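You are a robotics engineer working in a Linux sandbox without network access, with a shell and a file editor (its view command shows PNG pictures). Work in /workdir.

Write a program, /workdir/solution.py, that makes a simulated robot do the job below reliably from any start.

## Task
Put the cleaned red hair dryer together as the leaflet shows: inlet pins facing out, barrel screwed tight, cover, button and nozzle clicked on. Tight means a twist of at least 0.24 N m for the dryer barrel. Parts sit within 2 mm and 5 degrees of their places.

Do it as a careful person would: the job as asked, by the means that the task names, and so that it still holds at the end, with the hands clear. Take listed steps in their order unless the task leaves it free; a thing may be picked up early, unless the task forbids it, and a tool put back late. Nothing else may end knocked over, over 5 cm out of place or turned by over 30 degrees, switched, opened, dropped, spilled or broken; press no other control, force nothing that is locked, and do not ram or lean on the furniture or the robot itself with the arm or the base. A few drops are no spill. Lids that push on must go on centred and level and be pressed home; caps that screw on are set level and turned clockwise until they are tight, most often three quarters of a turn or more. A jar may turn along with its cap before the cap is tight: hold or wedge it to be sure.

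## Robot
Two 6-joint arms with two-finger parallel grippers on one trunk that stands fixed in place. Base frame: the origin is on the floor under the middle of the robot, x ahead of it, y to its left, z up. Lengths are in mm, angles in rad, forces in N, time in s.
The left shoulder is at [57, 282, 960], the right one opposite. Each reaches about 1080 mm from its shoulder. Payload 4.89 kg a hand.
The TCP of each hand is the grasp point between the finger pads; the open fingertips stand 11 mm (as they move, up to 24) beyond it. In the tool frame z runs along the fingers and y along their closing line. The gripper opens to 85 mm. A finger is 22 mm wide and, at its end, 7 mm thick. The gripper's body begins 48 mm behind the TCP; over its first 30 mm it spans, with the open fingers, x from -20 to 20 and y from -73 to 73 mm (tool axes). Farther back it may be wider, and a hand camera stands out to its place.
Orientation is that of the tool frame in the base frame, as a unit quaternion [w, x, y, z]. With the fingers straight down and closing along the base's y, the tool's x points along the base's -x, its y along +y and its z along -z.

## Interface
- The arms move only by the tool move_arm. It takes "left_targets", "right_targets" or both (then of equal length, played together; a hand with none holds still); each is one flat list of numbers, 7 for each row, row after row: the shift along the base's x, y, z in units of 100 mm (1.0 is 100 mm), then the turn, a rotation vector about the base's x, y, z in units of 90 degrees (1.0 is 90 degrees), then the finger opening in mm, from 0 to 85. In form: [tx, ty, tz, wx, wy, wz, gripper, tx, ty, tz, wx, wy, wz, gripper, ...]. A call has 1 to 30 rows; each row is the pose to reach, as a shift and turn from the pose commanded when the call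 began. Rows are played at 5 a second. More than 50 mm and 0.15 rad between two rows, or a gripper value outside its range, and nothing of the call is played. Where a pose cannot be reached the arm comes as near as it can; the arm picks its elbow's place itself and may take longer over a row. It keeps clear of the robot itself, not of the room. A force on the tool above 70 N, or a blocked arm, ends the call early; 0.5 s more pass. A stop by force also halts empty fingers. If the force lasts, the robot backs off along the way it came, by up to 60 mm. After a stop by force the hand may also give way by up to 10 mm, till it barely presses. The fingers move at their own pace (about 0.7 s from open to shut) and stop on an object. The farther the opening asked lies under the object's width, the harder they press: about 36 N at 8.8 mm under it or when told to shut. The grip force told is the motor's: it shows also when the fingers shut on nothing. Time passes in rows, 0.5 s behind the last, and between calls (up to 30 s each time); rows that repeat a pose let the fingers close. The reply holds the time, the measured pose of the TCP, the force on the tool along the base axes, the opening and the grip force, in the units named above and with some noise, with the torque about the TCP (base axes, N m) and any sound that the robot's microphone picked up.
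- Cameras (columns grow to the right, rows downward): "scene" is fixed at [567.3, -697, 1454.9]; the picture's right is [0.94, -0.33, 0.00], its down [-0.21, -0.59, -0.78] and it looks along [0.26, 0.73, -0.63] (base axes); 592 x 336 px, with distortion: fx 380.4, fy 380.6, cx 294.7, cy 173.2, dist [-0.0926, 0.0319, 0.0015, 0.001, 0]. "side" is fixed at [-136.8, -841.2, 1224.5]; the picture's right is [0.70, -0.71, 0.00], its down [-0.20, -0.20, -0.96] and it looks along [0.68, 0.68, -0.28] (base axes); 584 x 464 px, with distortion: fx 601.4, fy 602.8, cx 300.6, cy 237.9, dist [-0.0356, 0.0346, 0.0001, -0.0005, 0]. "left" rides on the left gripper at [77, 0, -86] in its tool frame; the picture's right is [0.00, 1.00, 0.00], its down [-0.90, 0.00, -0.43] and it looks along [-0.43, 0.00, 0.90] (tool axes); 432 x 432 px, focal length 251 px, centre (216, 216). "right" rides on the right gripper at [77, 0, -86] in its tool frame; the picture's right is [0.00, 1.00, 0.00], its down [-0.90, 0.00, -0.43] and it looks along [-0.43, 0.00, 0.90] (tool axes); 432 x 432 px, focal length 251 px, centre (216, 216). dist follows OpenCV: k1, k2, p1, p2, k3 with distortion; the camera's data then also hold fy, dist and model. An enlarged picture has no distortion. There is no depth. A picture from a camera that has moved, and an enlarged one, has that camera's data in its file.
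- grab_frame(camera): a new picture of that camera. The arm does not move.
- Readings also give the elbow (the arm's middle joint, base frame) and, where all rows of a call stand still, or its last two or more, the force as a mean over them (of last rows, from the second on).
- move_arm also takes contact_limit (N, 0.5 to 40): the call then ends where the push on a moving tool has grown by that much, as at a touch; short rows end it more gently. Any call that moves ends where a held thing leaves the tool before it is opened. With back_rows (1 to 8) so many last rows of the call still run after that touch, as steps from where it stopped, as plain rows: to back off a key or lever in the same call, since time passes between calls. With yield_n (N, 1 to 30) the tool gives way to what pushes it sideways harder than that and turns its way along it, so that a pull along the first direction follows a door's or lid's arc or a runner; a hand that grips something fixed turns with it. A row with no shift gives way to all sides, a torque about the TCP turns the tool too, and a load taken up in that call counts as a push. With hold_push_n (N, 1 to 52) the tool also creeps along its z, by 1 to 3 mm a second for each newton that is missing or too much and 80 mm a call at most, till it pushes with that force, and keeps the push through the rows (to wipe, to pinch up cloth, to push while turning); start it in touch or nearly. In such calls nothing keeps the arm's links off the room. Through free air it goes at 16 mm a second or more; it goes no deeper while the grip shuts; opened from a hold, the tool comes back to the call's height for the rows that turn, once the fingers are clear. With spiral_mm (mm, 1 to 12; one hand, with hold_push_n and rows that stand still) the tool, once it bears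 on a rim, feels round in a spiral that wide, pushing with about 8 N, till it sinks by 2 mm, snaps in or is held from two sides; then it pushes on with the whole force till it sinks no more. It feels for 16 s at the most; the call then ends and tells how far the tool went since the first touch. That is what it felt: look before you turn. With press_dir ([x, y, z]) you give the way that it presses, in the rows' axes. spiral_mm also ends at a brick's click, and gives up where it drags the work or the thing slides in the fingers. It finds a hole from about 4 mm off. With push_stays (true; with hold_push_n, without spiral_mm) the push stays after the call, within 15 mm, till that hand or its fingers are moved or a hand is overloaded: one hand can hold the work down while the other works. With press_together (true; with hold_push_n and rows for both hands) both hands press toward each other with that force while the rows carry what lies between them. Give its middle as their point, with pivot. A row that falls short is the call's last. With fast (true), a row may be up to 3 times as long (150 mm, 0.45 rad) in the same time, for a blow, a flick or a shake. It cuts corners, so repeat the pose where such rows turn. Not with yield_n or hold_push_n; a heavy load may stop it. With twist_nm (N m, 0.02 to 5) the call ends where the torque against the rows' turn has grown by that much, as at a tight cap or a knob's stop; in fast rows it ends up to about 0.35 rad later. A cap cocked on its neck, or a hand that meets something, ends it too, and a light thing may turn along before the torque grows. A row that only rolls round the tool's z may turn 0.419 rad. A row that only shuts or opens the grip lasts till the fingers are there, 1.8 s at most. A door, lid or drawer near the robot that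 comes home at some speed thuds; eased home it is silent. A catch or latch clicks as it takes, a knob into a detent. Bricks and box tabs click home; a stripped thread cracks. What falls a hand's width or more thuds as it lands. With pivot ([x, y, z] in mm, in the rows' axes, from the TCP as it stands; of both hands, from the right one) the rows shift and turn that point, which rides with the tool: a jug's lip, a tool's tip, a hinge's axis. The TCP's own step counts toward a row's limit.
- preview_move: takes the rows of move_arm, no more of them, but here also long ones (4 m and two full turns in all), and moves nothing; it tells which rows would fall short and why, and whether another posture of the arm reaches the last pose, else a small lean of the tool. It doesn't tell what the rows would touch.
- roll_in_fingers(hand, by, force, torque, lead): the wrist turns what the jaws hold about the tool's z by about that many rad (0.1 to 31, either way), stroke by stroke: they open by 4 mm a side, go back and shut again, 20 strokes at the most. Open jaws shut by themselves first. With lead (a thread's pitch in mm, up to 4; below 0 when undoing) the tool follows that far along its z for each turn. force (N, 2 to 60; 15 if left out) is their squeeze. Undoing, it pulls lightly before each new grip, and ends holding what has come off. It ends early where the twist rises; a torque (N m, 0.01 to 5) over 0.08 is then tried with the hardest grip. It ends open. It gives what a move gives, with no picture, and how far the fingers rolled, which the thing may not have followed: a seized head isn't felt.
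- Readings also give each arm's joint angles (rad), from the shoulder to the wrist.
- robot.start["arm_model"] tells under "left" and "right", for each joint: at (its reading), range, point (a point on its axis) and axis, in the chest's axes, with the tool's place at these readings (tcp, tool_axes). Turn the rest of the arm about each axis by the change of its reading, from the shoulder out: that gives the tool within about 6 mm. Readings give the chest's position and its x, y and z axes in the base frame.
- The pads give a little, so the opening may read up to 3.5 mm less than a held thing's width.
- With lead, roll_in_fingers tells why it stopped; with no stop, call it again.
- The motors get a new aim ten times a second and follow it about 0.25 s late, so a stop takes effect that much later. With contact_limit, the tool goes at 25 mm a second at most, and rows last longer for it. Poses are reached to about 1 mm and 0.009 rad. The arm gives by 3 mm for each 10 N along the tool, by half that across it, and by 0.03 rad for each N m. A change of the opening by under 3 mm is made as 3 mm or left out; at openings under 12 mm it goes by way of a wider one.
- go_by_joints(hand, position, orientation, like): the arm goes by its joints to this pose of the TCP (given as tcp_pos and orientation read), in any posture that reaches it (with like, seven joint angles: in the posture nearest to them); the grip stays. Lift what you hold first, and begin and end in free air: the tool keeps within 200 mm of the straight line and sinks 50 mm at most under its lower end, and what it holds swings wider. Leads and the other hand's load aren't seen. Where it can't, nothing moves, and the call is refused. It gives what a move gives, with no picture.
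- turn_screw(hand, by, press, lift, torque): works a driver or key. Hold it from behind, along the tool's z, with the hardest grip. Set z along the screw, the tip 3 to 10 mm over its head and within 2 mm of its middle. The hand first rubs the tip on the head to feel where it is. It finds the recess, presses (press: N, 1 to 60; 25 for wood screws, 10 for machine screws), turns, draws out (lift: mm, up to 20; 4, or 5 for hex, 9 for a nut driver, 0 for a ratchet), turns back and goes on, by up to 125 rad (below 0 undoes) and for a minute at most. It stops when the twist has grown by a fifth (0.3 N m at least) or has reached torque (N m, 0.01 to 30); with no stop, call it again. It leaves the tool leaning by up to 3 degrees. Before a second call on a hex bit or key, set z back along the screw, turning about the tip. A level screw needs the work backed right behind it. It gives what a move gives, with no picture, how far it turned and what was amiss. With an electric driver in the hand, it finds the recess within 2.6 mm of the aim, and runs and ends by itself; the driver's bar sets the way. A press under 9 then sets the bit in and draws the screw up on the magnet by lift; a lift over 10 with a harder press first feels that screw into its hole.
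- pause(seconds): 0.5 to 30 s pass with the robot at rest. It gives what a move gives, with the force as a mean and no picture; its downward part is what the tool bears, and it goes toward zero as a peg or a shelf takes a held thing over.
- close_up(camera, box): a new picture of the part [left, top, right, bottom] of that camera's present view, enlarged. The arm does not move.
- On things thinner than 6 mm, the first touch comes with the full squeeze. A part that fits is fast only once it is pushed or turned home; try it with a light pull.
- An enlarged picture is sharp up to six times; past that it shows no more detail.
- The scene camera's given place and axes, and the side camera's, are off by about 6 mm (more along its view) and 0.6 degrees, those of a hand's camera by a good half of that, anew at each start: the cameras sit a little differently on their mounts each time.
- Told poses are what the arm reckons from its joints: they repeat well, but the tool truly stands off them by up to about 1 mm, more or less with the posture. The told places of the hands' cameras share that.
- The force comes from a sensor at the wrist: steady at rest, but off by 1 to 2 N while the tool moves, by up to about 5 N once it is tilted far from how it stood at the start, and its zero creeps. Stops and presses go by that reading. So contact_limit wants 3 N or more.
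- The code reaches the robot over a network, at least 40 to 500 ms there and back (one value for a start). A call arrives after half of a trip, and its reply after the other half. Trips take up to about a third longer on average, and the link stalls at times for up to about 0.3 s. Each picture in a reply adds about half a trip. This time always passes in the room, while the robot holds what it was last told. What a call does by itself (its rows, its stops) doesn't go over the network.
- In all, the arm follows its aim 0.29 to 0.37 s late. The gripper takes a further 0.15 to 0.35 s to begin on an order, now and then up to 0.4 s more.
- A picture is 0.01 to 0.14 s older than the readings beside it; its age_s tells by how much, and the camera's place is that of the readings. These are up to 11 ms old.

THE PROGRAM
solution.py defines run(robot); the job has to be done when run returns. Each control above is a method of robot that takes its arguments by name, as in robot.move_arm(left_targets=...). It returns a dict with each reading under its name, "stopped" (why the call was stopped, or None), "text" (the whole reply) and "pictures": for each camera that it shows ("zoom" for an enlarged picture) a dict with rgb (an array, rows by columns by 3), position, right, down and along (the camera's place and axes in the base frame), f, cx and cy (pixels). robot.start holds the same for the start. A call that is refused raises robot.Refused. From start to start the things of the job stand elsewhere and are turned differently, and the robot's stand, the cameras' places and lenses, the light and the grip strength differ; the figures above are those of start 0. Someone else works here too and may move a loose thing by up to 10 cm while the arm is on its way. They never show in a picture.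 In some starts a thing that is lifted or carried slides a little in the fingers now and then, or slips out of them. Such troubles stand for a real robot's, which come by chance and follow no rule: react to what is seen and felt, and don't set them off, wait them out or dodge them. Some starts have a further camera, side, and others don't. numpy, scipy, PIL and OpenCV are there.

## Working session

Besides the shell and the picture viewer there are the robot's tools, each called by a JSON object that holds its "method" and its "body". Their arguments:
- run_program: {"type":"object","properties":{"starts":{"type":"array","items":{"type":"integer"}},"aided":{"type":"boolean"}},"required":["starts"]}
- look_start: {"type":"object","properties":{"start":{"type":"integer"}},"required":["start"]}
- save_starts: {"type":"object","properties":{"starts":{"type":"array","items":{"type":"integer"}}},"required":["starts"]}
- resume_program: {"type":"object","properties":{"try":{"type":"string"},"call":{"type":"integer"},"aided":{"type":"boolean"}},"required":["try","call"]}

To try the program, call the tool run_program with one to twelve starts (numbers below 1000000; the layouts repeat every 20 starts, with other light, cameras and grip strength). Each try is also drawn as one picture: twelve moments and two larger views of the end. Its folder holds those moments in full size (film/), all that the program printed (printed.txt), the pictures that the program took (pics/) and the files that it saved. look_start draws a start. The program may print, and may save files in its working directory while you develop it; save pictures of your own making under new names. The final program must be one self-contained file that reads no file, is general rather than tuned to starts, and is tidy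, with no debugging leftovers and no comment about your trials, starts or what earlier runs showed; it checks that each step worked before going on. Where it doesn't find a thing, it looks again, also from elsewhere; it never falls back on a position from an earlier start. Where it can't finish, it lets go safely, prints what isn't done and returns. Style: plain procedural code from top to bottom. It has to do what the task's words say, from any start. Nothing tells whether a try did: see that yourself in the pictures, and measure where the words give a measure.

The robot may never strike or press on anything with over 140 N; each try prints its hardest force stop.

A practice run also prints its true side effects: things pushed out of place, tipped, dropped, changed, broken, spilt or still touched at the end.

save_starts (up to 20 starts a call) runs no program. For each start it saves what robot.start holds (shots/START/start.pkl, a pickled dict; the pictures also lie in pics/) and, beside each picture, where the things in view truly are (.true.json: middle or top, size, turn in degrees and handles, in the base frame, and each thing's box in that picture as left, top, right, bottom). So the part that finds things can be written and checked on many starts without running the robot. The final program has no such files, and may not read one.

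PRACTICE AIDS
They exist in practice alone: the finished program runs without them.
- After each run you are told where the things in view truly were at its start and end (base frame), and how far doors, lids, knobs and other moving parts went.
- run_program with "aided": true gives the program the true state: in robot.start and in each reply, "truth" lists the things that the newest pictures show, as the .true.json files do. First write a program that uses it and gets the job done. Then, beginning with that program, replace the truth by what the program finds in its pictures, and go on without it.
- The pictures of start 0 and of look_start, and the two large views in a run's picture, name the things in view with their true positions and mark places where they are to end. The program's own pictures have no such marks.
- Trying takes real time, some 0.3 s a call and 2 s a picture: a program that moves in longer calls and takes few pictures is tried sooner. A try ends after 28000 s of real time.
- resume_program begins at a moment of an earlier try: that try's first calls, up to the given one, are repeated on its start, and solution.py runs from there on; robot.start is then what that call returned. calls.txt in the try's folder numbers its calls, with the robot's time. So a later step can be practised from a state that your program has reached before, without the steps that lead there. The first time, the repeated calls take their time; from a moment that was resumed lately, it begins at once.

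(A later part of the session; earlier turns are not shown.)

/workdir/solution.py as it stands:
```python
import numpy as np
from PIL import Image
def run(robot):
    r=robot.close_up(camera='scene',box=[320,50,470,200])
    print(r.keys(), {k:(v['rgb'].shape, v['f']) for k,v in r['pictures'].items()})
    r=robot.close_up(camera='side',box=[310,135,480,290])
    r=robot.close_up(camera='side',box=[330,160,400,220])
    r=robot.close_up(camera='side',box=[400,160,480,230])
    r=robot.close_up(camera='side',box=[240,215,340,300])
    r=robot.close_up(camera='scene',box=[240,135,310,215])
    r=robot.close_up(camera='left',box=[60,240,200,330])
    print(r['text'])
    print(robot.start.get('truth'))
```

```bash
cd /workdir; python3 - <<'E'
import pickle,numpy as np
from PIL import Image
ims=[]
for s in range(20):
    d=pickle.load(open(f'shots/{s}/start.pkl','rb'))
    p=d['pictures']
    print(s,list(p), p['scene']['rgb'].shape, np.round(p['scene']['position']), round(p['scene']['f']), p['left']['rgb'].shape,p['left']['f'],p['right']['f'], d['left_tcp_pos'],d['right_tcp_pos'], d['chest position'], d['chest axes'][0])
    ims.append(Image.fromarray(p['scene']['rgb']).resize((592,336)))
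for k in range(2):
    W=Image.new('RGB',(592*3,336*4))
    for i,im in enumerate(ims[k*10:k*10+10]): W.paste(im,((i%3)*592,(i//3)*336))
    W.save(f'pics/scenes{k}.png')
E
```

```text
0 ['scene', 'right', 'left', 'side'] (336, 592, 3) [ 567. -697. 1455.] 380 (432, 432, 3) 251.0 251.0 [549.0, 274.9, 1051.0] [516.6, -218.3, 1096.3] [-0.1, 0.1, 960.0] [1.0, -0.0004, 0.0]
1 ['scene', 'right', 'left', 'side'] (336, 592, 3) [ 872. -868. 1794.] 423 (432, 432, 3) 251.0 251.0 [664.1, 278.0, 1021.1] [673.0, -227.3, 1012.8] [0.1, -0.1, 959.9] [1.0, -0.0004, 0.0]
2 ['scene', 'right', 'left', 'side'] (336, 592, 3) [ 604. -792. 1448.] 372 (432, 432, 3) 251.0 251.0 [542.9, 139.9, 1107.1] [590.3, -350.7, 1025.9] [0.0, 0.0, 960.0] [1.0, -0.0004, 0.0]
3 ['scene', 'right', 'left', 'side'] (336, 592, 3) [ 478. -656. 1464.] 368 (432, 432, 3) 251.0 251.0 [591.0, 170.2, 1021.4] [523.8, -199.6, 1110.9] [-0.1, 0.3, 960.0] [1.0, -0.0004, 0.0]
4 ['scene', 'right', 'left', 'side'] (336, 592, 3) [ 427. -982. 1623.] 423 (432, 432, 3) 251.0 251.0 [552.2, 304.1, 1080.2] [567.0, -229.6, 1003.2] [0.0, 0.2, 959.8] [1.0, -0.0004, 0.0]
5 ['scene', 'right', 'left', 'side'] (336, 592, 3) [ 472. -642. 1428.] 376 (432, 432, 3) 251.0 251.0 [696.1, 398.4, 1020.5] [538.2, -155.8, 1105.0] [0.1, -0.0, 960.1] [1.0, -0.0004, 0.0]
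6 ['scene', 'right', 'left', 'side'] (336, 592, 3) [ 740. -799. 1476.] 372 (432, 432, 3) 251.0 251.0 [665.6, 191.1, 1040.3] [638.1, -327.5, 1023.8] [0.0, 0.1, 960.0] [1.0, -0.0004, 0.0]
7 ['scene', 'right', 'left', 'side'] (336, 592, 3) [ 918. -692. 1497.] 331 (432, 432, 3) 251.0 251.0 [586.7, 211.3, 1057.3] [667.8, -319.8, 1073.2] [0.1, 0.1, 960.1] [1.0, -0.0004, 0.0]
8 ['scene', 'right', 'left', 'side'] (336, 592, 3) [ 647. -590. 1546.] 336 (432, 432, 3) 251.0 251.0 [594.5, 281.0, 1042.1] [536.4, -163.6, 1074.8] [-0.1, 0.1, 959.8] [1.0, 0.0, 0.0]
9 ['scene', 'right', 'left', 'side'] (336, 592, 3) [ 680. -802. 1390.] 372 (432, 432, 3) 251.0 251.0 [658.1, 194.8, 1054.3] [603.9, -222.8, 1061.1] [-0.0, 0.1, 960.1] [1.0, -0.0004, 0.0]
10 ['scene', 'right', 'left', 'side'] (336, 592, 3) [ 462. -666. 1422.] 408 (432, 432, 3) 251.0 251.0 [522.6, 203.7, 1111.5] [526.5, -192.6, 1050.9] [-0.0, -0.1, 959.8] [1.0, -0.0004, 0.0]
11 ['scene', 'right', 'left', 'side'] (336, 592, 3) [ 482. -549. 1511.] 378 (432, 432, 3) 251.0 251.0 [508.4, 236.1, 1104.8] [534.2, -169.5, 1109.8] [0.1, -0.2, 960.0] [1.0, -0.0004, 0.0]
12 ['scene', 'right', 'left', 'side'] (336, 592, 3) [ 498. -468. 1631.] 345 (432, 432, 3) 251.0 251.0 [679.3, 343.6, 1077.5] [517.8, -214.5, 1076.7] [0.1, 0.1, 960.0] [1.0, -0.0004, 0.0]
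13 ['scene', 'right', 'left', 'side'] (336, 592, 3) [ 993. -825. 1918.] 423 (432, 432, 3) 251.0 251.0 [611.3, 234.3, 1103.8] [637.5, -378.9, 1041.6] [0.1, 0.0, 960.0] [1.0, -0.0004, 0.0]
14 ['scene', 'right', 'left', 'side'] (336, 592, 3) [ 242. -838. 1544.] 423 (432, 432, 3) 251.0 251.0 [606.9, 388.9, 1023.8] [529.6, -182.4, 1108.4] [0.1, 0.2, 959.9] [1.0, -0.0004, 0.0]
15 ['scene', 'right', 'left', 'side'] (336, 592, 3) [ 551. -780. 1896.] 423 (432, 432, 3) 251.0 251.0 [596.9, 278.6, 1042.4] [693.6, -303.9, 1025.3] [-0.0, -0.1, 959.9] [1.0, -0.0004, 0.0]
16 ['scene', 'right', 'left', 'side'] (336, 592, 3) [ 606. -439. 1629.] 334 (432, 432, 3) 251.0 251.0 [484.6, 282.6, 1100.7] [543.0, -138.2, 1081.4] [0.1, 0.0, 959.7] [1.0, -0.0004, 0.0]
17 ['scene', 'right', 'left', 'side'] (336, 592, 3) [ 993. -668. 1460.] 308 (432, 432, 3) 251.0 251.0 [658.3, 371.0, 1092.9] [658.0, -249.0, 1015.0] [0.1, -0.0, 960.0] [1.0, -0.0004, 0.0]
18 ['scene', 'right', 'left', 'side'] (336, 592, 3) [1030. -662. 1413.] 360 (432, 432, 3) 251.0 251.0 [568.5, 239.2, 1067.6] [565.3, -204.9, 1046.9] [0.0, -0.0, 960.1] [1.0, -0.0004, 0.0]
19 ['scene', 'right', 'left', 'side'] (336, 592, 3) [ 895. -681. 1495.] 360 (432, 432, 3) 251.0 251.0 [649.9, 252.5, 1053.2] [599.8, -246.3, 1010.7] [0.1, 0.1, 960.0] [1.0, -0.0004, 0.0]
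```

View /workdir/pics/scenes0.png

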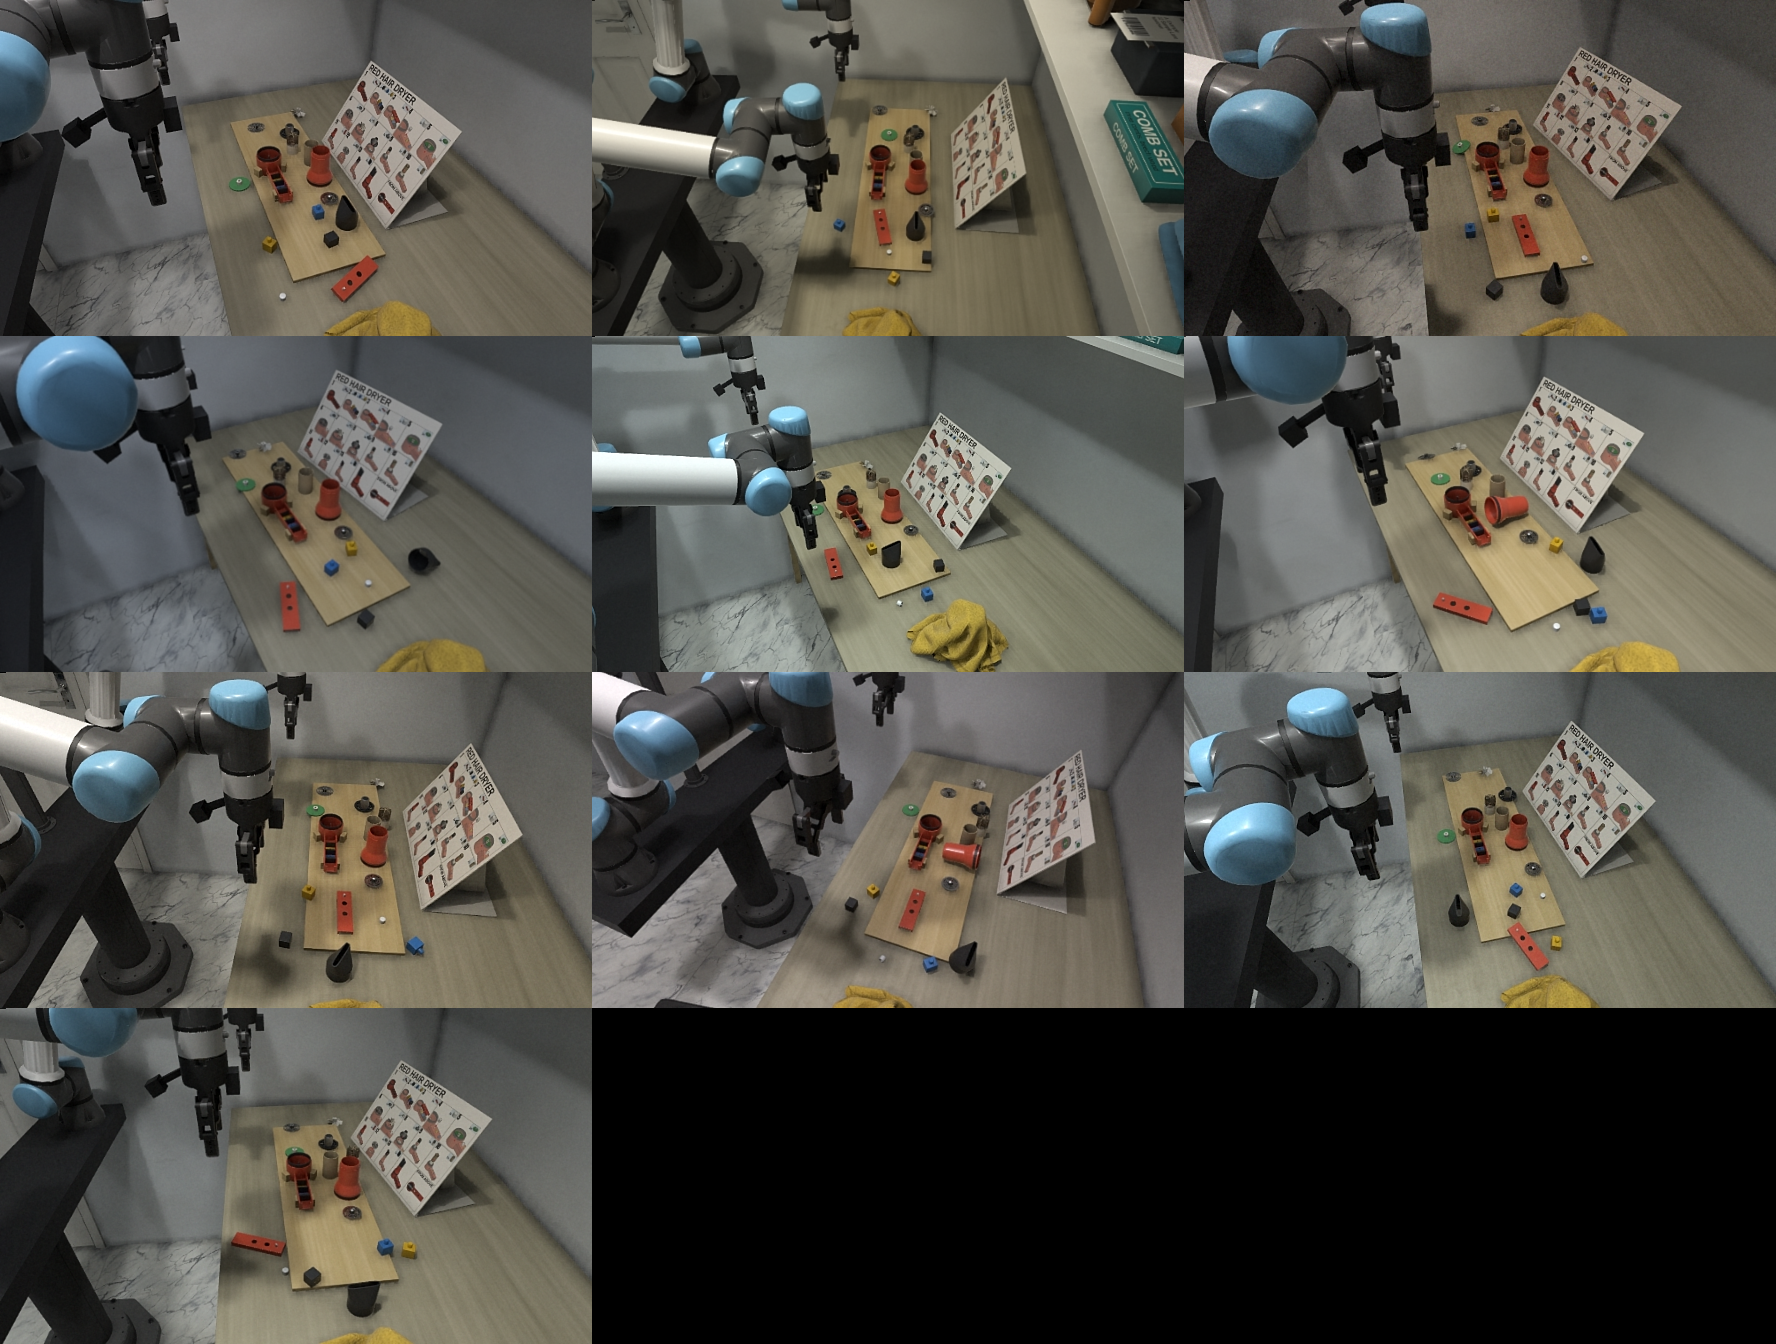

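View /workdir/pics/scenes1.png

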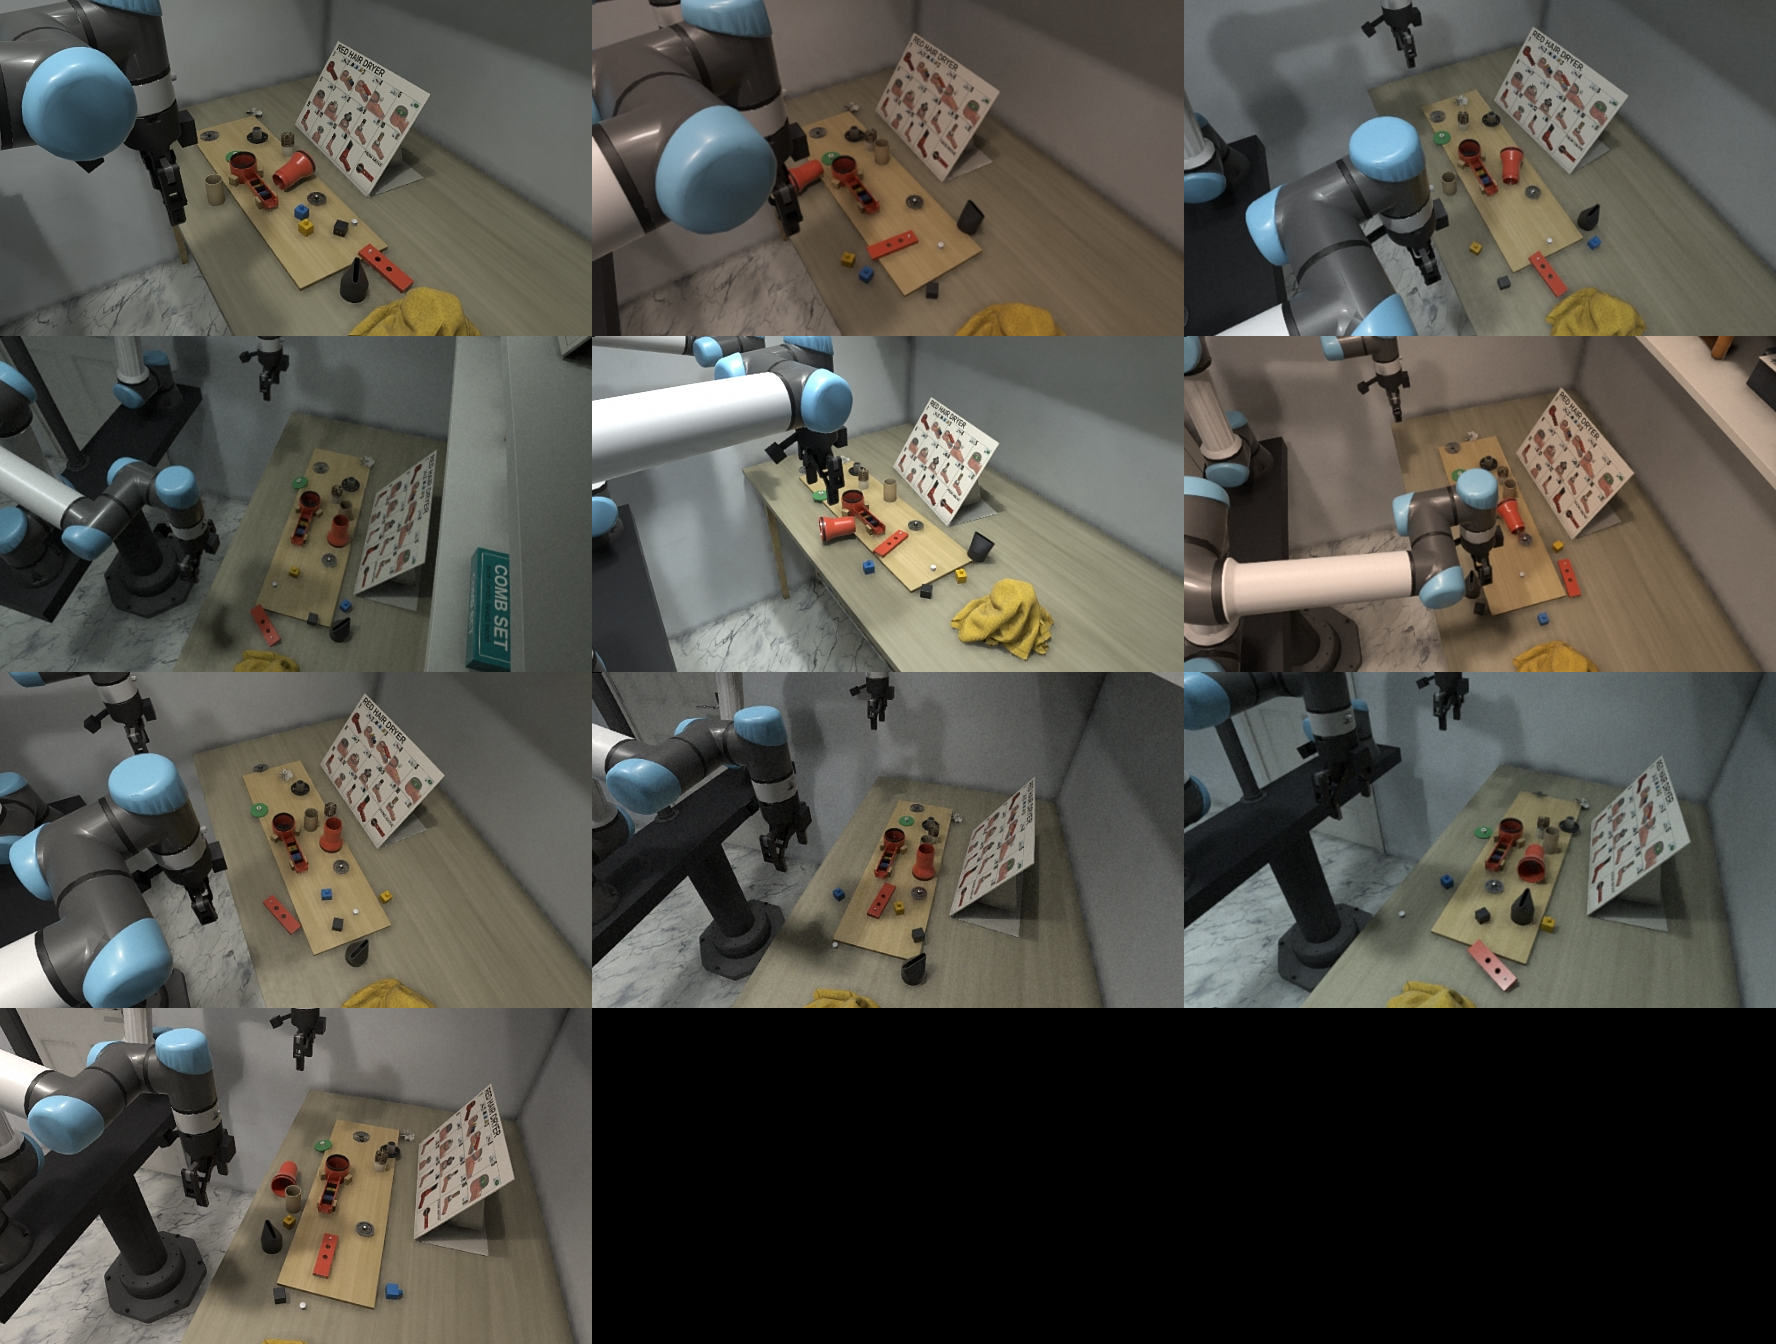

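```bash
mkdir -p /workdir/dev; cd /workdir; cat > dev/lib0.py <<'E'
import numpy as np, cv2, pickle
from scipy.spatial.transform import Rotation as Rot
np.set_printoptions(precision=2,suppress=True,linewidth=150)
S={}
DOWN=np.array([[-1.,0,0],[0,1,0],[0,0,-1]])
def rz(a): return Rot.from_rotvec([0,0,np.radians(a)]).as_matrix()
def ry(a): return Rot.from_rotvec([0,np.radians(a),0]).as_matrix()
def rx(a): return Rot.from_rotvec([np.radians(a),0,0]).as_matrix()
def init(robot):
    S['robot']=robot; S['r']=dict(robot.start); S['grip']={h:robot.start[h+'_width'] for h in ('left','right')}
    for h in S['grip']: S['grip'][h]=min(85,S['grip'][h])
def call(name,**k):
    r=getattr(S['robot'],name)(**k)
    S['r'].update(r); return r
def pose(h):
    r=S['r']; q=r[h+'_orientation']
    return np.array(r[h+'_tcp_pos'],float), Rot.from_quat([q[1],q[2],q[3],q[0]]).as_matrix()
def rows_to(h,p,R,g,step=40,astep=0.13,n=None):
    p0,R0=pose(h); d=np.array(p)-p0; w=Rot.from_matrix(R@R0.T).as_rotvec()
    if n is None: n=max(1,int(np.ceil(max(np.linalg.norm(d)/step,np.linalg.norm(w)/astep))))
    return [list(d*k/n/100)+list(w*k/n/(np.pi/2))+[g] for k in range(1,n+1)]
def move(h,p,R=None,g=None,step=40,**kw):
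    if R is None: R=pose(h)[1]
    if g is None: g=S['grip'][h]
    S['grip'][h]=g
    while True:
        rows=rows_to(h,p,R,g,step)
        r=call('move_arm',**{h+'_targets':[float(x) for row in rows[:30] for x in row]},**kw)
        if len(rows)<=30 or r['stopped']: return r
def rel(h,d,g=None,n=1,w=(0,0,0),**kw):
    if g is None: g=S['grip'][h]
    S['grip'][h]=g
    rows=[list(np.array(d)*k/n/100)+list(np.array(w)*k/n/90)+[g] for k in range(1,n+1)]
    return call('move_arm',**{h+'_targets':[float(x) for row in rows for x in row]},**kw)
def proj(c,P):
    d=np.atleast_2d(P)-np.array(c['position']); z=d@np.array(c['along'])
    return np.stack([c['cx']+c['f']*(d@np.array(c['right']))/z, c['cy']+c['f']*(d@np.array(c['down']))/z],-1)
CAMP=np.array([77.,0,-86]); CAMR=np.array([[0,1,0],[-.903,0,-.43],[-.43,0,.903]]).T
def campose(h):
    p,R=pose(h); C=R@CAMR
    return dict(position=p+R@CAMP,right=C[:,0],down=C[:,1],along=C[:,2],f=251.,cx=216.,cy=216.)
def zoom(h,P,half,cam=None):
    c=campose(h); uv=proj(c,P)[0]; z=(np.array(P)-c['position'])@c['along']; r=max(36,half*251/z)
    uv=np.clip(uv,r,432-r)
    rr=call('close_up',camera=h,box=[int(uv[0]-r),int(uv[1]-r),int(uv[0]-r)+int(2*r),int(uv[1]-r)+int(2*r)])
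    return rr['pictures']['zoom']
def truth():
    return {t['name']:t for t in S['r'].get('truth',[])}
def brief(h,r=None):
    r=r or S['r']
    return f"{h} p={np.array(r[h+'_tcp_pos'])} F={np.array(r[h+'_ft_force'])} T={np.array(r[h+'_wrist_torque'])} w={r[h+'_width']} gf={r[h+'_grip_force']} stop={r.get('stopped')}"
E
cat > dev/e1.py <<'E'
def run(robot):
    init(robot)
    R=ry(-25)@DOWN
    r=move('left',[800,230,1010],R); print(r['text']); print(r.keys(), list(r['pictures']))
    r=call('grab_frame',camera='left'); print(r['text'])
    print({k:v for k,v in r['pictures']['left'].items() if k!='rgb'}, campose('left'))
    R=ry(-75)@DOWN
    r=move('left',[850,170,1010],R); print(r['text'])
    r=call('grab_frame',camera='left')
    for b in [[60,0,260,200],[200,0,400,200],[60,120,260,320],[200,120,400,320]]:
        r=call('close_up',camera='left',box=b); print(r['text'])
E
cat dev/lib0.py dev/e1.py > solution.py
```

```text
(no output)
```

{"method": "run_program", "body": {"starts": [0]}}

```text
start 0: the program ran to its end; ended at 9 s after 8 calls; force stops 0; side effects: none; picture: runs/003_start0/film.png
truly, at the start (base frame, mm): lint filter middle [691.0, 144.0, 747.0], turned 92.0 degrees; hair guard middle [809.0, 409.0, 757.0], turned 178.0 degrees; fan wheel middle [981.0, 462.0, 757.0], turned -42.0 degrees; dryer motor middle [905.0, 330.0, 770.0], turned -90.0 degrees; heater coil middle [883.0, 234.0, 785.0], turned -38.0 degrees; heat sleeve middle [918.0, 162.0, 787.0], turned -173.0 degrees; front grille middle [905.0, -12.0, 762.0], turned -90.0 degrees; heat switch middle [709.0, -111.0, 758.0], turned 39.0 degrees; fan switch middle [854.0, -57.0, 770.0], turned 0.0 degrees; cord inlet middle [850.0, -152.0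, 765.0], turned 100.0 degrees; dryer barrel middle [913.0, 80.0, 803.0], turned -90.0 degrees; dryer nozzle middle [913.0, -103.0, 785.0], turned -90.0 degrees; handle cover middle [862.0, -263.0, 755.0], turned 26.0 degrees; cool button middle [697.0, -253.0, 746.0], turned 98.0 degrees; dryer housing middle [790.0, 111.0, 781.0], turned -90.0 degrees; dryer board middle [845.0, 125.0, 759.0], turned -90.0 degrees
truly, at the end (base frame, mm): lint filter middle [691.0, 144.0, 747.0], turned 92.0 degrees; hair guard middle [809.0, 409.0, 757.0], turned 178.0 degrees; fan wheel middle [981.0, 462.0, 757.0], turned -42.0 degrees; dryer motor middle [905.0, 330.0, 770.0], turned -90.0 degrees; heater coil middle [883.0, 234.0, 785.0], turned -38.0 degrees; heat sleeve middle [918.0, 162.0, 787.0], turned -173.0 degrees; front grille middle [905.0, -12.0, 762.0], turned -90.0 degrees; heat switch middle [709.0, -111.0, 758.0], turned 39.0 degrees; fan switch middle [854.0, -57.0, 770.0], turned 0.0 degrees; cord inlet middle [850.0, -152.0, 765.0], turned 100.0 degrees; dryer barrel middle [913.0, 80.0, 803.0], turned -90.0 degrees; dryer nozzle middle [913.0, -103.0, 785.0], turned -90.0 degrees; handle cover middle [862.0, -263.0, 755.0], turned 26.0 degrees; cool button middle [697.0, -253.0, 746.0], turned 98.0 degrees; dryer housing middle [790.0, 111.0, 781.0], turned -90.0 degrees; dryer board middle [845.0, 125.0, 759.0], turned -90.0 degrees
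, 0.976, 0.002]
left_ft_force: [-0.6, 0.4, -0.4]
left_wrist_torque: [-0.03, -0.11, -0.02]
left_width: 85.1
left_grip_force: 0.0
left_joint angles: [0.087, 0.485, 0.0, 1.475, 2.395, 1.611, 0.082]
left_elbow: [256.9, 396.1, 1335.8]
right_tcp_pos: [516.5, -218.4, 1096.5]
right_orientation: [0.001, 0.0, 1.0, 0.001]
right_ft_force: [-0.9, 0.2, -0.2]
right_wrist_torque: [-0.03, -0.12, 0.0]
right_width: 85.1
right_grip_force: 0.0
right_joint angles: [0.143, -0.021, 0.0, 1.71, 1.693, 1.571, 0.143]
right_elbow: [50.0, -414.0, 1385.2]
left joints allow a turn about the tool's z of: [3.142, -2.967]
chest position: [-0.2, 0.1, 960.0]
chest axes: [[1.0, -0.0001, 0.0001], [0.0001, 1.0, 0.0], [-0.0001, 0.0, 1.0]]
dict_keys(['stopped', 'text', 't', 'left_tcp_pos', 'left_orientation', 'left_ft_force', 'left_wrist_torque', 'left_width', 'left_grip_force', 'left_joint angles', 'left_elbow', 'right_tcp_pos', 'right_orientation', 'right_ft_force', 'right_wrist_torque', 'right_width', 'right_grip_force', 'right_joint angles', 'right_elbow', "left joints allow a turn about the tool's z of", 'chest position', 'chest axes', 'pictures']) []
taken
{'position': array([ 693.3,  228.4, 1054.4]), 'right': array([-0.,  1.,  0.]), 'down': array([ 0.63, -0.  ,  0.77]), 'along': array([ 0.77,  0.  , -0.63]), 'f': 251.0, 'cx': 216.0, 'cy': 216.0, 'age_s': 0.093} {'position': array([ 693.5 ,  229.74, 1055.58]), 'right': array([-0.,  1.,  0.]), 'down': array([ 0.64, -0.  ,  0.77]), 'along': array([ 0.77,  0.  , -0.64]), 'f': 251.0, 'cx': 216.0, 'cy': 216.0}
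t: 5.4
left_tcp_pos: [850.0, 169.3, 1010.3]
left_orientation: [0.609, 0.003, 0.793, -0.001]
left_ft_force: [0.5, 1.8, -0.8]
left_wrist_torque: [0.01, -0.11, -0.31]
left_width: 85.1
left_grip_force: 0.1
left_joint angles: [0.201, 0.782, 0.0, 1.604, 3.691, 1.759, 0.049]
left_elbow: [351.8, 354.2, 1261.0]
right_tcp_pos: [516.6, -218.3, 1096.3]
right_orientation: [0.001, 0.0, 1.0, 0.001]
right_ft_force: [-0.9, -0.4, -0.2]
right_wrist_torque: [0.04, -0.12, -0.01]
right_width: 85.1
right_grip_force: 0.1
right_joint angles: [0.145, -0.021, 0.0, 1.71, 1.693, 1.571, 0.143]
right_elbow: [50.0, -414.0, 1385.2]
left joints allow a turn about the tool's z of: [2.967, -2.967]
chest position: [-0.1, 0.1, 960.0]
chest axes: [[1.0, 0.0, 0.0], [0.0, 1.0, 0.0], [0.0, 0.0, 1.0]]
2.16 times; it has an f, cx and cy of its own
2.16 times; it has an f, cx and cy of its own
2.16 times; it has an f, cx and cy of its own
2.16 times; it has an f, cx and cy of its own
```

```bash
cd /workdir; cat > dev/mont.py <<'E'
import sys,glob
from PIL import Image, ImageDraw
def mont(files,out,cols=3,size=None,label=True):
    ims=[Image.open(f).convert('RGB') for f in files]
    if size: ims=[im.resize((size,int(size*im.height/im.width)),Image.LANCZOS) for im in ims]
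    w=max(i.width for i in ims); h=max(i.height for i in ims)
    rows=(len(ims)+cols-1)//cols
    W=Image.new('RGB',(w*cols,h*rows))
    for k,(im,f) in enumerate(zip(ims,files)):
        if label: ImageDraw.Draw(im).text((2,2),f.split('/')[-1][:-4],fill=(255,255,0))
        W.paste(im,((k%cols)*w,(k//cols)*h))
    W.save(out)
if __name__=='__main__':
    cols=int(sys.argv[1]); size=int(sys.argv[2]) or None
    mont(sys.argv[3:],'/workdir/pics/m.png',cols,size)
E
ls runs/003_start0/pics/*.png; python3 dev/mont.py 3 0 runs/003_start0/pics/00[1-9]*.png
```

```text
runs/003_start0/pics/000_left.png
runs/003_start0/pics/000_right.png
runs/003_start0/pics/000_scene.png
runs/003_start0/pics/000_side.png
runs/003_start0/pics/002_left.png
runs/003_start0/pics/005_left.png
runs/003_start0/pics/006_zoom.png
runs/003_start0/pics/007_zoom.png
runs/003_start0/pics/008_zoom.png
runs/003_start0/pics/009_zoom.png
```

View /workdir/pics/m.png

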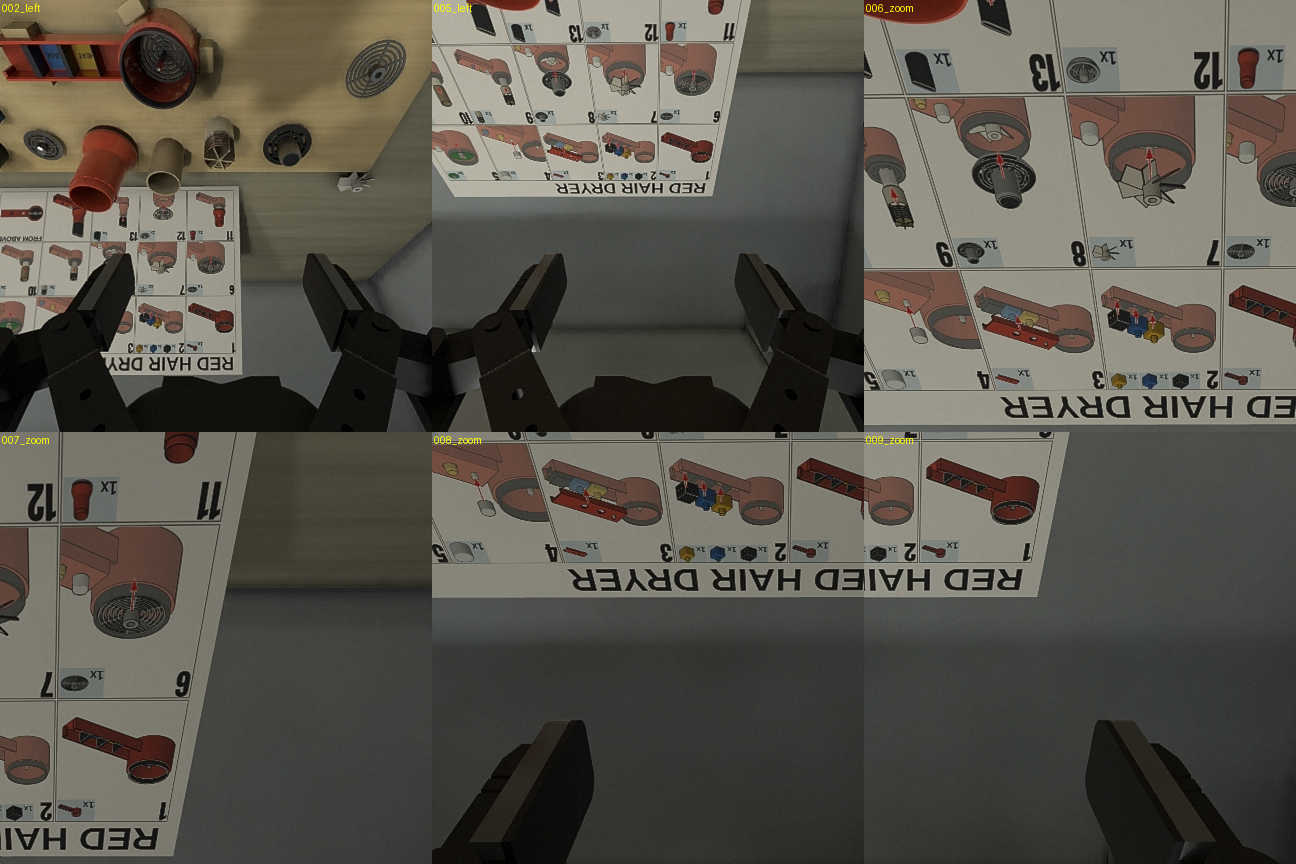

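```bash
cd /workdir; cat >> dev/lib0.py <<'E'
def look_pose(P,dist,R,v=150,u=216):
    C=R@CAMR; d=C@np.array([(u-216)/251,(v-216)/251,1]); d/=np.linalg.norm(d)
    return np.array(P)-dist*d-R@CAMP
def save(name,obj): pickle.dump(obj,open(name+'.pkl','wb'))
E
cat > dev/e1.py <<'E'
def run(robot):
    init(robot)
    R=ry(-62)@DOWN
    r=move('left',[700,200,1010],R)
    r=move('left',[860,70,1000],R); print(brief('left'))
    r=call('grab_frame',camera='left')
    out=[r['pictures']['left']]
    for j in range(3):
      for i in range(5):
        b=[30+i*70,20+j*65,30+i*70+90,20+j*65+90]
        r=call('close_up',camera='left',box=b); out.append(r['pictures']['zoom'])
    save('leaf',out)
E
cat dev/lib0.py dev/e1.py > solution.py
```

```text
(no output)
```

{"method": "run_program", "body": {"starts": [0]}}

```text
start 0: the program ran to its end; ended at 15 s after 18 calls; force stops 0; side effects: none; picture: runs/004_start0/film.png
truly, at the start (base frame, mm): lint filter middle [691.0, 144.0, 747.0], turned 92.0 degrees; hair guard middle [809.0, 409.0, 757.0], turned 178.0 degrees; fan wheel middle [981.0, 462.0, 757.0], turned -42.0 degrees; dryer motor middle [905.0, 330.0, 770.0], turned -90.0 degrees; heater coil middle [883.0, 234.0, 785.0], turned -38.0 degrees; heat sleeve middle [918.0, 162.0, 787.0], turned -173.0 degrees; front grille middle [905.0, -12.0, 762.0], turned -90.0 degrees; heat switch middle [709.0, -111.0, 758.0], turned 39.0 degrees; fan switch middle [854.0, -57.0, 770.0], turned 0.0 degrees; cord inlet middle [850.0, -152.0, 765.0], turned 100.0 degrees; dryer barrel middle [913.0, 80.0, 803.0], turned -90.0 degrees; dryer nozzle middle [913.0, -103.0, 785.0], turned -90.0 degrees; handle cover middle [862.0, -263.0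, 755.0], turned 26.0 degrees; cool button middle [697.0, -253.0, 746.0], turned 98.0 degrees; dryer housing middle [790.0, 111.0, 781.0], turned -90.0 degrees; dryer board middle [845.0, 125.0, 759.0], turned -90.0 degrees
truly, at the end (base frame, mm): lint filter middle [691.0, 144.0, 747.0], turned 92.0 degrees; hair guard middle [809.0, 409.0, 757.0], turned 178.0 degrees; fan wheel middle [981.0, 462.0, 757.0], turned -42.0 degrees; dryer motor middle [905.0, 330.0, 770.0], turned -90.0 degrees; heater coil middle [883.0, 234.0, 785.0], turned -38.0 degrees; heat sleeve middle [918.0, 162.0, 787.0], turned -173.0 degrees; front grille middle [905.0, -12.0, 762.0], turned -90.0 degrees; heat switch middle [709.0, -111.0, 758.0], turned 39.0 degrees; fan switch middle [854.0, -57.0, 770.0], turned 0.0 degrees; cord inlet middle [850.0, -152.0, 765.0], turned 100.0 degrees; dryer barrel middle [913.0, 80.0, 803.0], turned -90.0 degrees; dryer nozzle middle [913.0, -103.0, 785.0], turned -90.0 degrees; handle cover middle [862.0, -263.0, 755.0], turned 26.0 degrees; cool button middle [697.0, -253.0, 746.0], turned 98.0 degrees; dryer housing middle [790.0, 111.0, 781.0], turned -90.0 degrees; dryer board middle [845.0, 125.0, 759.0], turned -90.0 degrees
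left p=[859.9  69.3 999.1] F=[-0.1  1.4 -0.8] T=[-0.04 -0.14 -0.19] w=85.1 gf=0.1 stop=None
```

```bash
cd /workdir; ls runs/004_start0; python3 - <<'E'
import pickle,numpy as np,cv2
L=pickle.load(open('runs/004_start0/leaf.pkl','rb'))
# mosaic at 4x
K=4; M=np.zeros((432*K,432*K,3),np.uint8)
M[:]=cv2.resize(L[0]['rgb'],None,fx=K,fy=K)
for c in L[1:]:
    s=251*K/c['f']; A=np.array([[s,0,216*K-s*c['cx']],[0,s,216*K-s*c['cy']]])
    w=cv2.warpAffine(c['rgb'],A,M.shape[:2]); m=cv2.warpAffine(np.ones((432,432),np.uint8)*255,A,M.shape[:2])>250
    M[m]=w[m]
M=M[:260*K,:][::-1,::-1]
cv2.imwrite('pics/m.png',np.clip(M[...,::-1]*1.5,0,255).astype(np.uint8))
E
```

```text
calls.txt
film
film.png
leaf.pkl
pics
printed.txt
solution.py
```

View /workdir/pics/m.png

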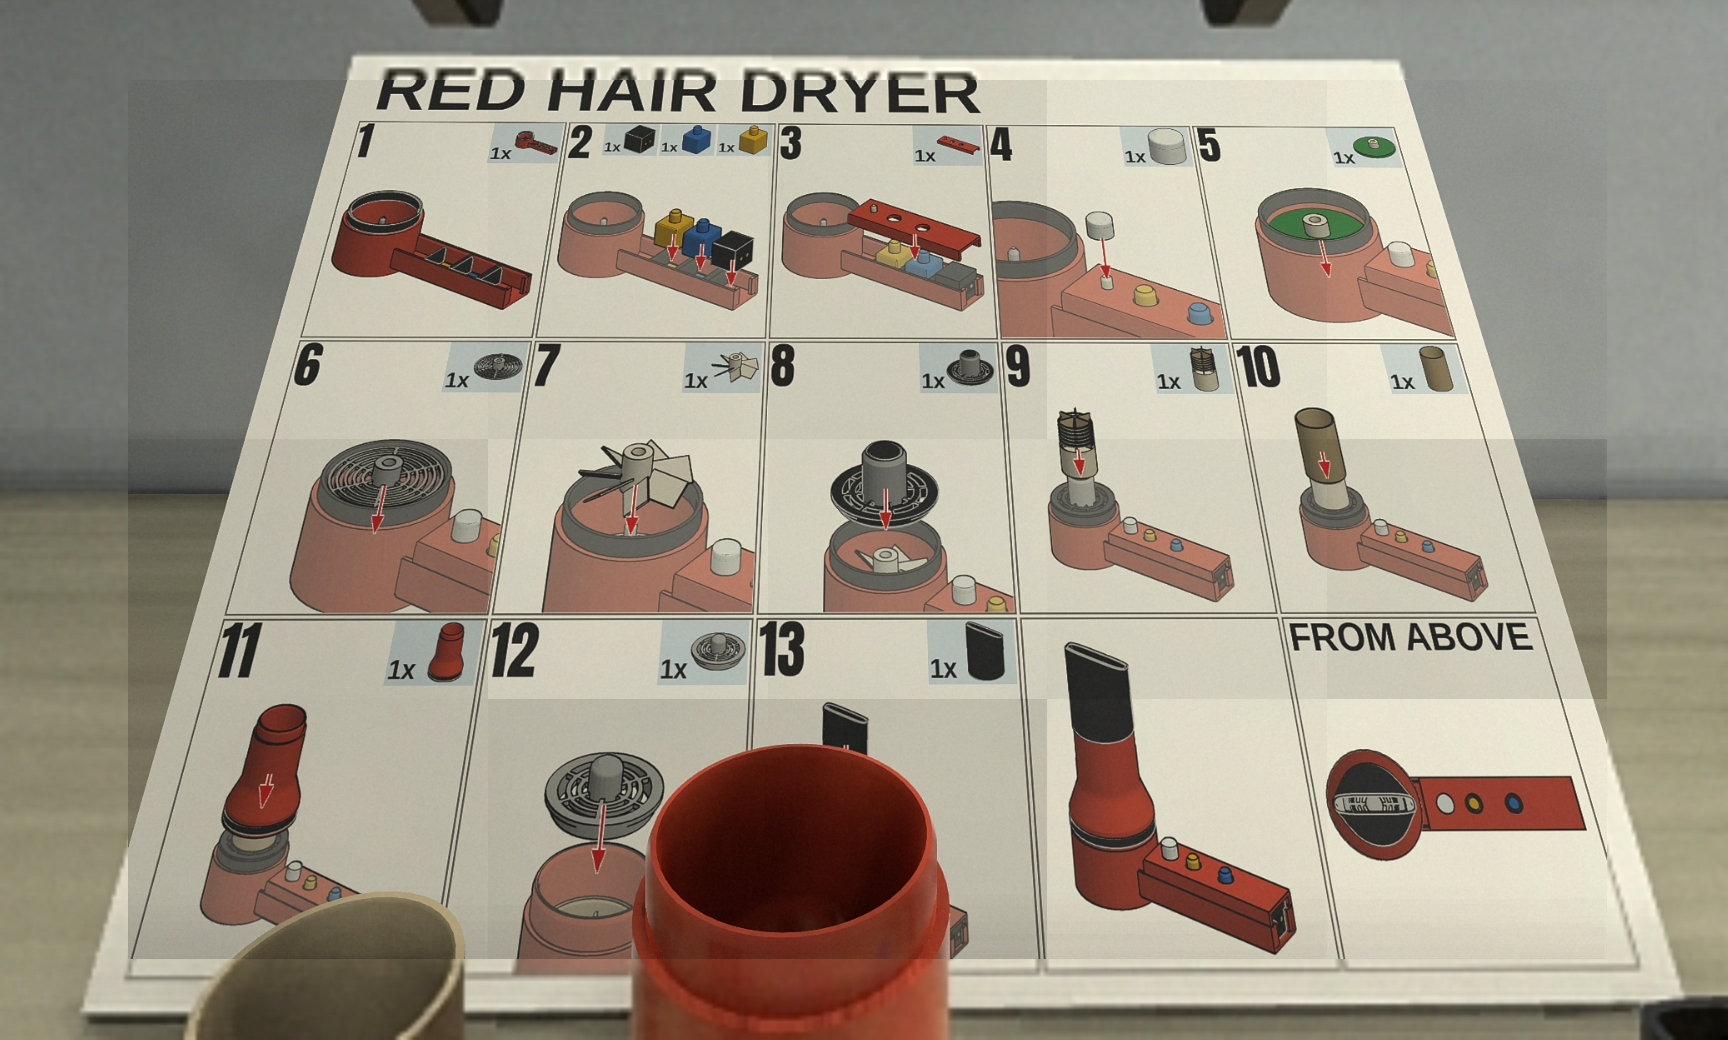

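```bash
cd /workdir
cat > dev/e1.py <<'E'
def run(robot):
    init(robot)
    T=truth(); out={}
    for n in ['dryer housing','lint filter','hair guard','fan wheel','dryer motor','heater coil','heat sleeve','dryer barrel','front grille','fan switch','heat switch','cord inlet','dryer nozzle','handle cover','cool button']:
        t=T[n]; P=np.array(t['centre']); h='left' if P[1]>50 else 'right'
        if h=='right' and pose('left')[0][1]<350: move('left',[550,400,1050],DOWN)
        out[n]=[]
        for R,v in [(DOWN,96),(ry(-30)@DOWN,200),(rz(70)@ry(-30)@DOWN,200),(rz(-70)@ry(-30)@DOWN,200)]:
            dist=220
            while look_pose(P,dist,R,v)[2]<890: dist+=5
            p=look_pose(P,dist,R,v)
            r=move(h,p,R)
            if n=='dryer housing':
                for dy,hh in [(63,50),(-5,45),(-65,45)]: out[n].append(zoom(h,P+[0,dy,0],hh))
            else: out[n].append(zoom(h,P,max(t['size'])*0.62))
    save('parts',(T,out))
E
cat dev/lib0.py dev/e1.py > solution.py
```

```text
(no output)
```

{"method": "run_program", "body": {"starts": [0], "aided": true}}

```text
start 0: the program ran to its end; ended at 251 s after 129 calls; force stops 0; side effects: none; picture: runs/005_start0/film.png
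truly, at the start (base frame, mm): lint filter middle [691.0, 144.0, 747.0], turned 92.0 degrees; hair guard middle [809.0, 409.0, 757.0], turned 178.0 degrees; fan wheel middle [981.0, 462.0, 757.0], turned -42.0 degrees; dryer motor middle [905.0, 330.0, 770.0], turned -90.0 degrees; heater coil middle [883.0, 234.0, 785.0], turned -38.0 degrees; heat sleeve middle [918.0, 162.0, 787.0], turned -173.0 degrees; front grille middle [905.0, -12.0, 762.0], turned -90.0 degrees; heat switch middle [709.0, -111.0, 758.0], turned 39.0 degrees; fan switch middle [854.0, -57.0, 770.0], turned 0.0 degrees; cord inlet middle [850.0, -152.0, 765.0], turned 100.0 degrees; dryer barrel middle [913.0, 80.0, 803.0], turned -90.0 degrees; dryer nozzle middle [913.0, -103.0, 785.0], turned -90.0 degrees; handle cover middle [862.0, -263.0, 755.0], turned 26.0 degrees; cool button middle [697.0, -253.0, 746.0], turned 98.0 degrees; dryer housing middle [790.0, 111.0, 781.0], turned -90.0 degrees; dryer board middle [845.0, 125.0, 759.0], turned -90.0 degrees
truly, at the end (base frame, mm): lint filter middle [691.0, 144.0, 747.0], turned 92.0 degrees; hair guard middle [809.0, 409.0, 757.0], turned 178.0 degrees; fan wheel middle [981.0, 462.0, 757.0], turned -42.0 degrees; dryer motor middle [905.0, 330.0, 770.0], turned -90.0 degrees; heater coil middle [883.0, 234.0, 785.0], turned -38.0 degrees; heat sleeve middle [918.0, 162.0, 787.0], turned -173.0 degrees; front grille middle [905.0, -12.0, 762.0], turned -90.0 degrees; heat switch middle [709.0, -111.0, 758.0], turned 39.0 degrees; fan switch middle [854.0, -57.0, 770.0], turned 0.0 degrees; cord inlet middle [850.0, -152.0, 765.0], turned 100.0 degrees; dryer barrel middle [913.0, 80.0, 803.0], turned -90.0 degrees; dryer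 nozzle middle [913.0, -103.0, 785.0], turned -90.0 degrees; handle cover middle [862.0, -263.0, 755.0], turned 26.0 degrees; cool button middle [697.0, -253.0, 746.0], turned 98.0 degrees; dryer housing middle [790.0, 111.0, 781.0], turned -90.0 degrees; dryer board middle [845.0, 125.0, 759.0], turned -90.0 degrees
```

```bash
cd /workdir; cat > dev/showparts.py <<'E'
import pickle,sys,numpy as np,cv2
T,out=pickle.load(open('/workdir/runs/005_start0/parts.pkl','rb'))
rows=[]
for n in sys.argv[1:]:
    L=[c['rgb'] for c in out[n]]
    if len(L)==12: rows+= [np.hstack(L[k::3]) for k in range(3)]
    else: rows.append(np.hstack(L))
cv2.imwrite('/workdir/pics/m.png',np.clip(255*(np.vstack(rows)[...,::-1]/255)**0.75,0,255).astype(np.uint8))
E
python3 dev/showparts.py 'dryer housing'; cp pics/m.png pics/m1.png; python3 dev/showparts.py 'lint filter' 'hair guard' 'fan wheel';  cp pics/m.png pics/m2.png
```

```text
(no output)
```

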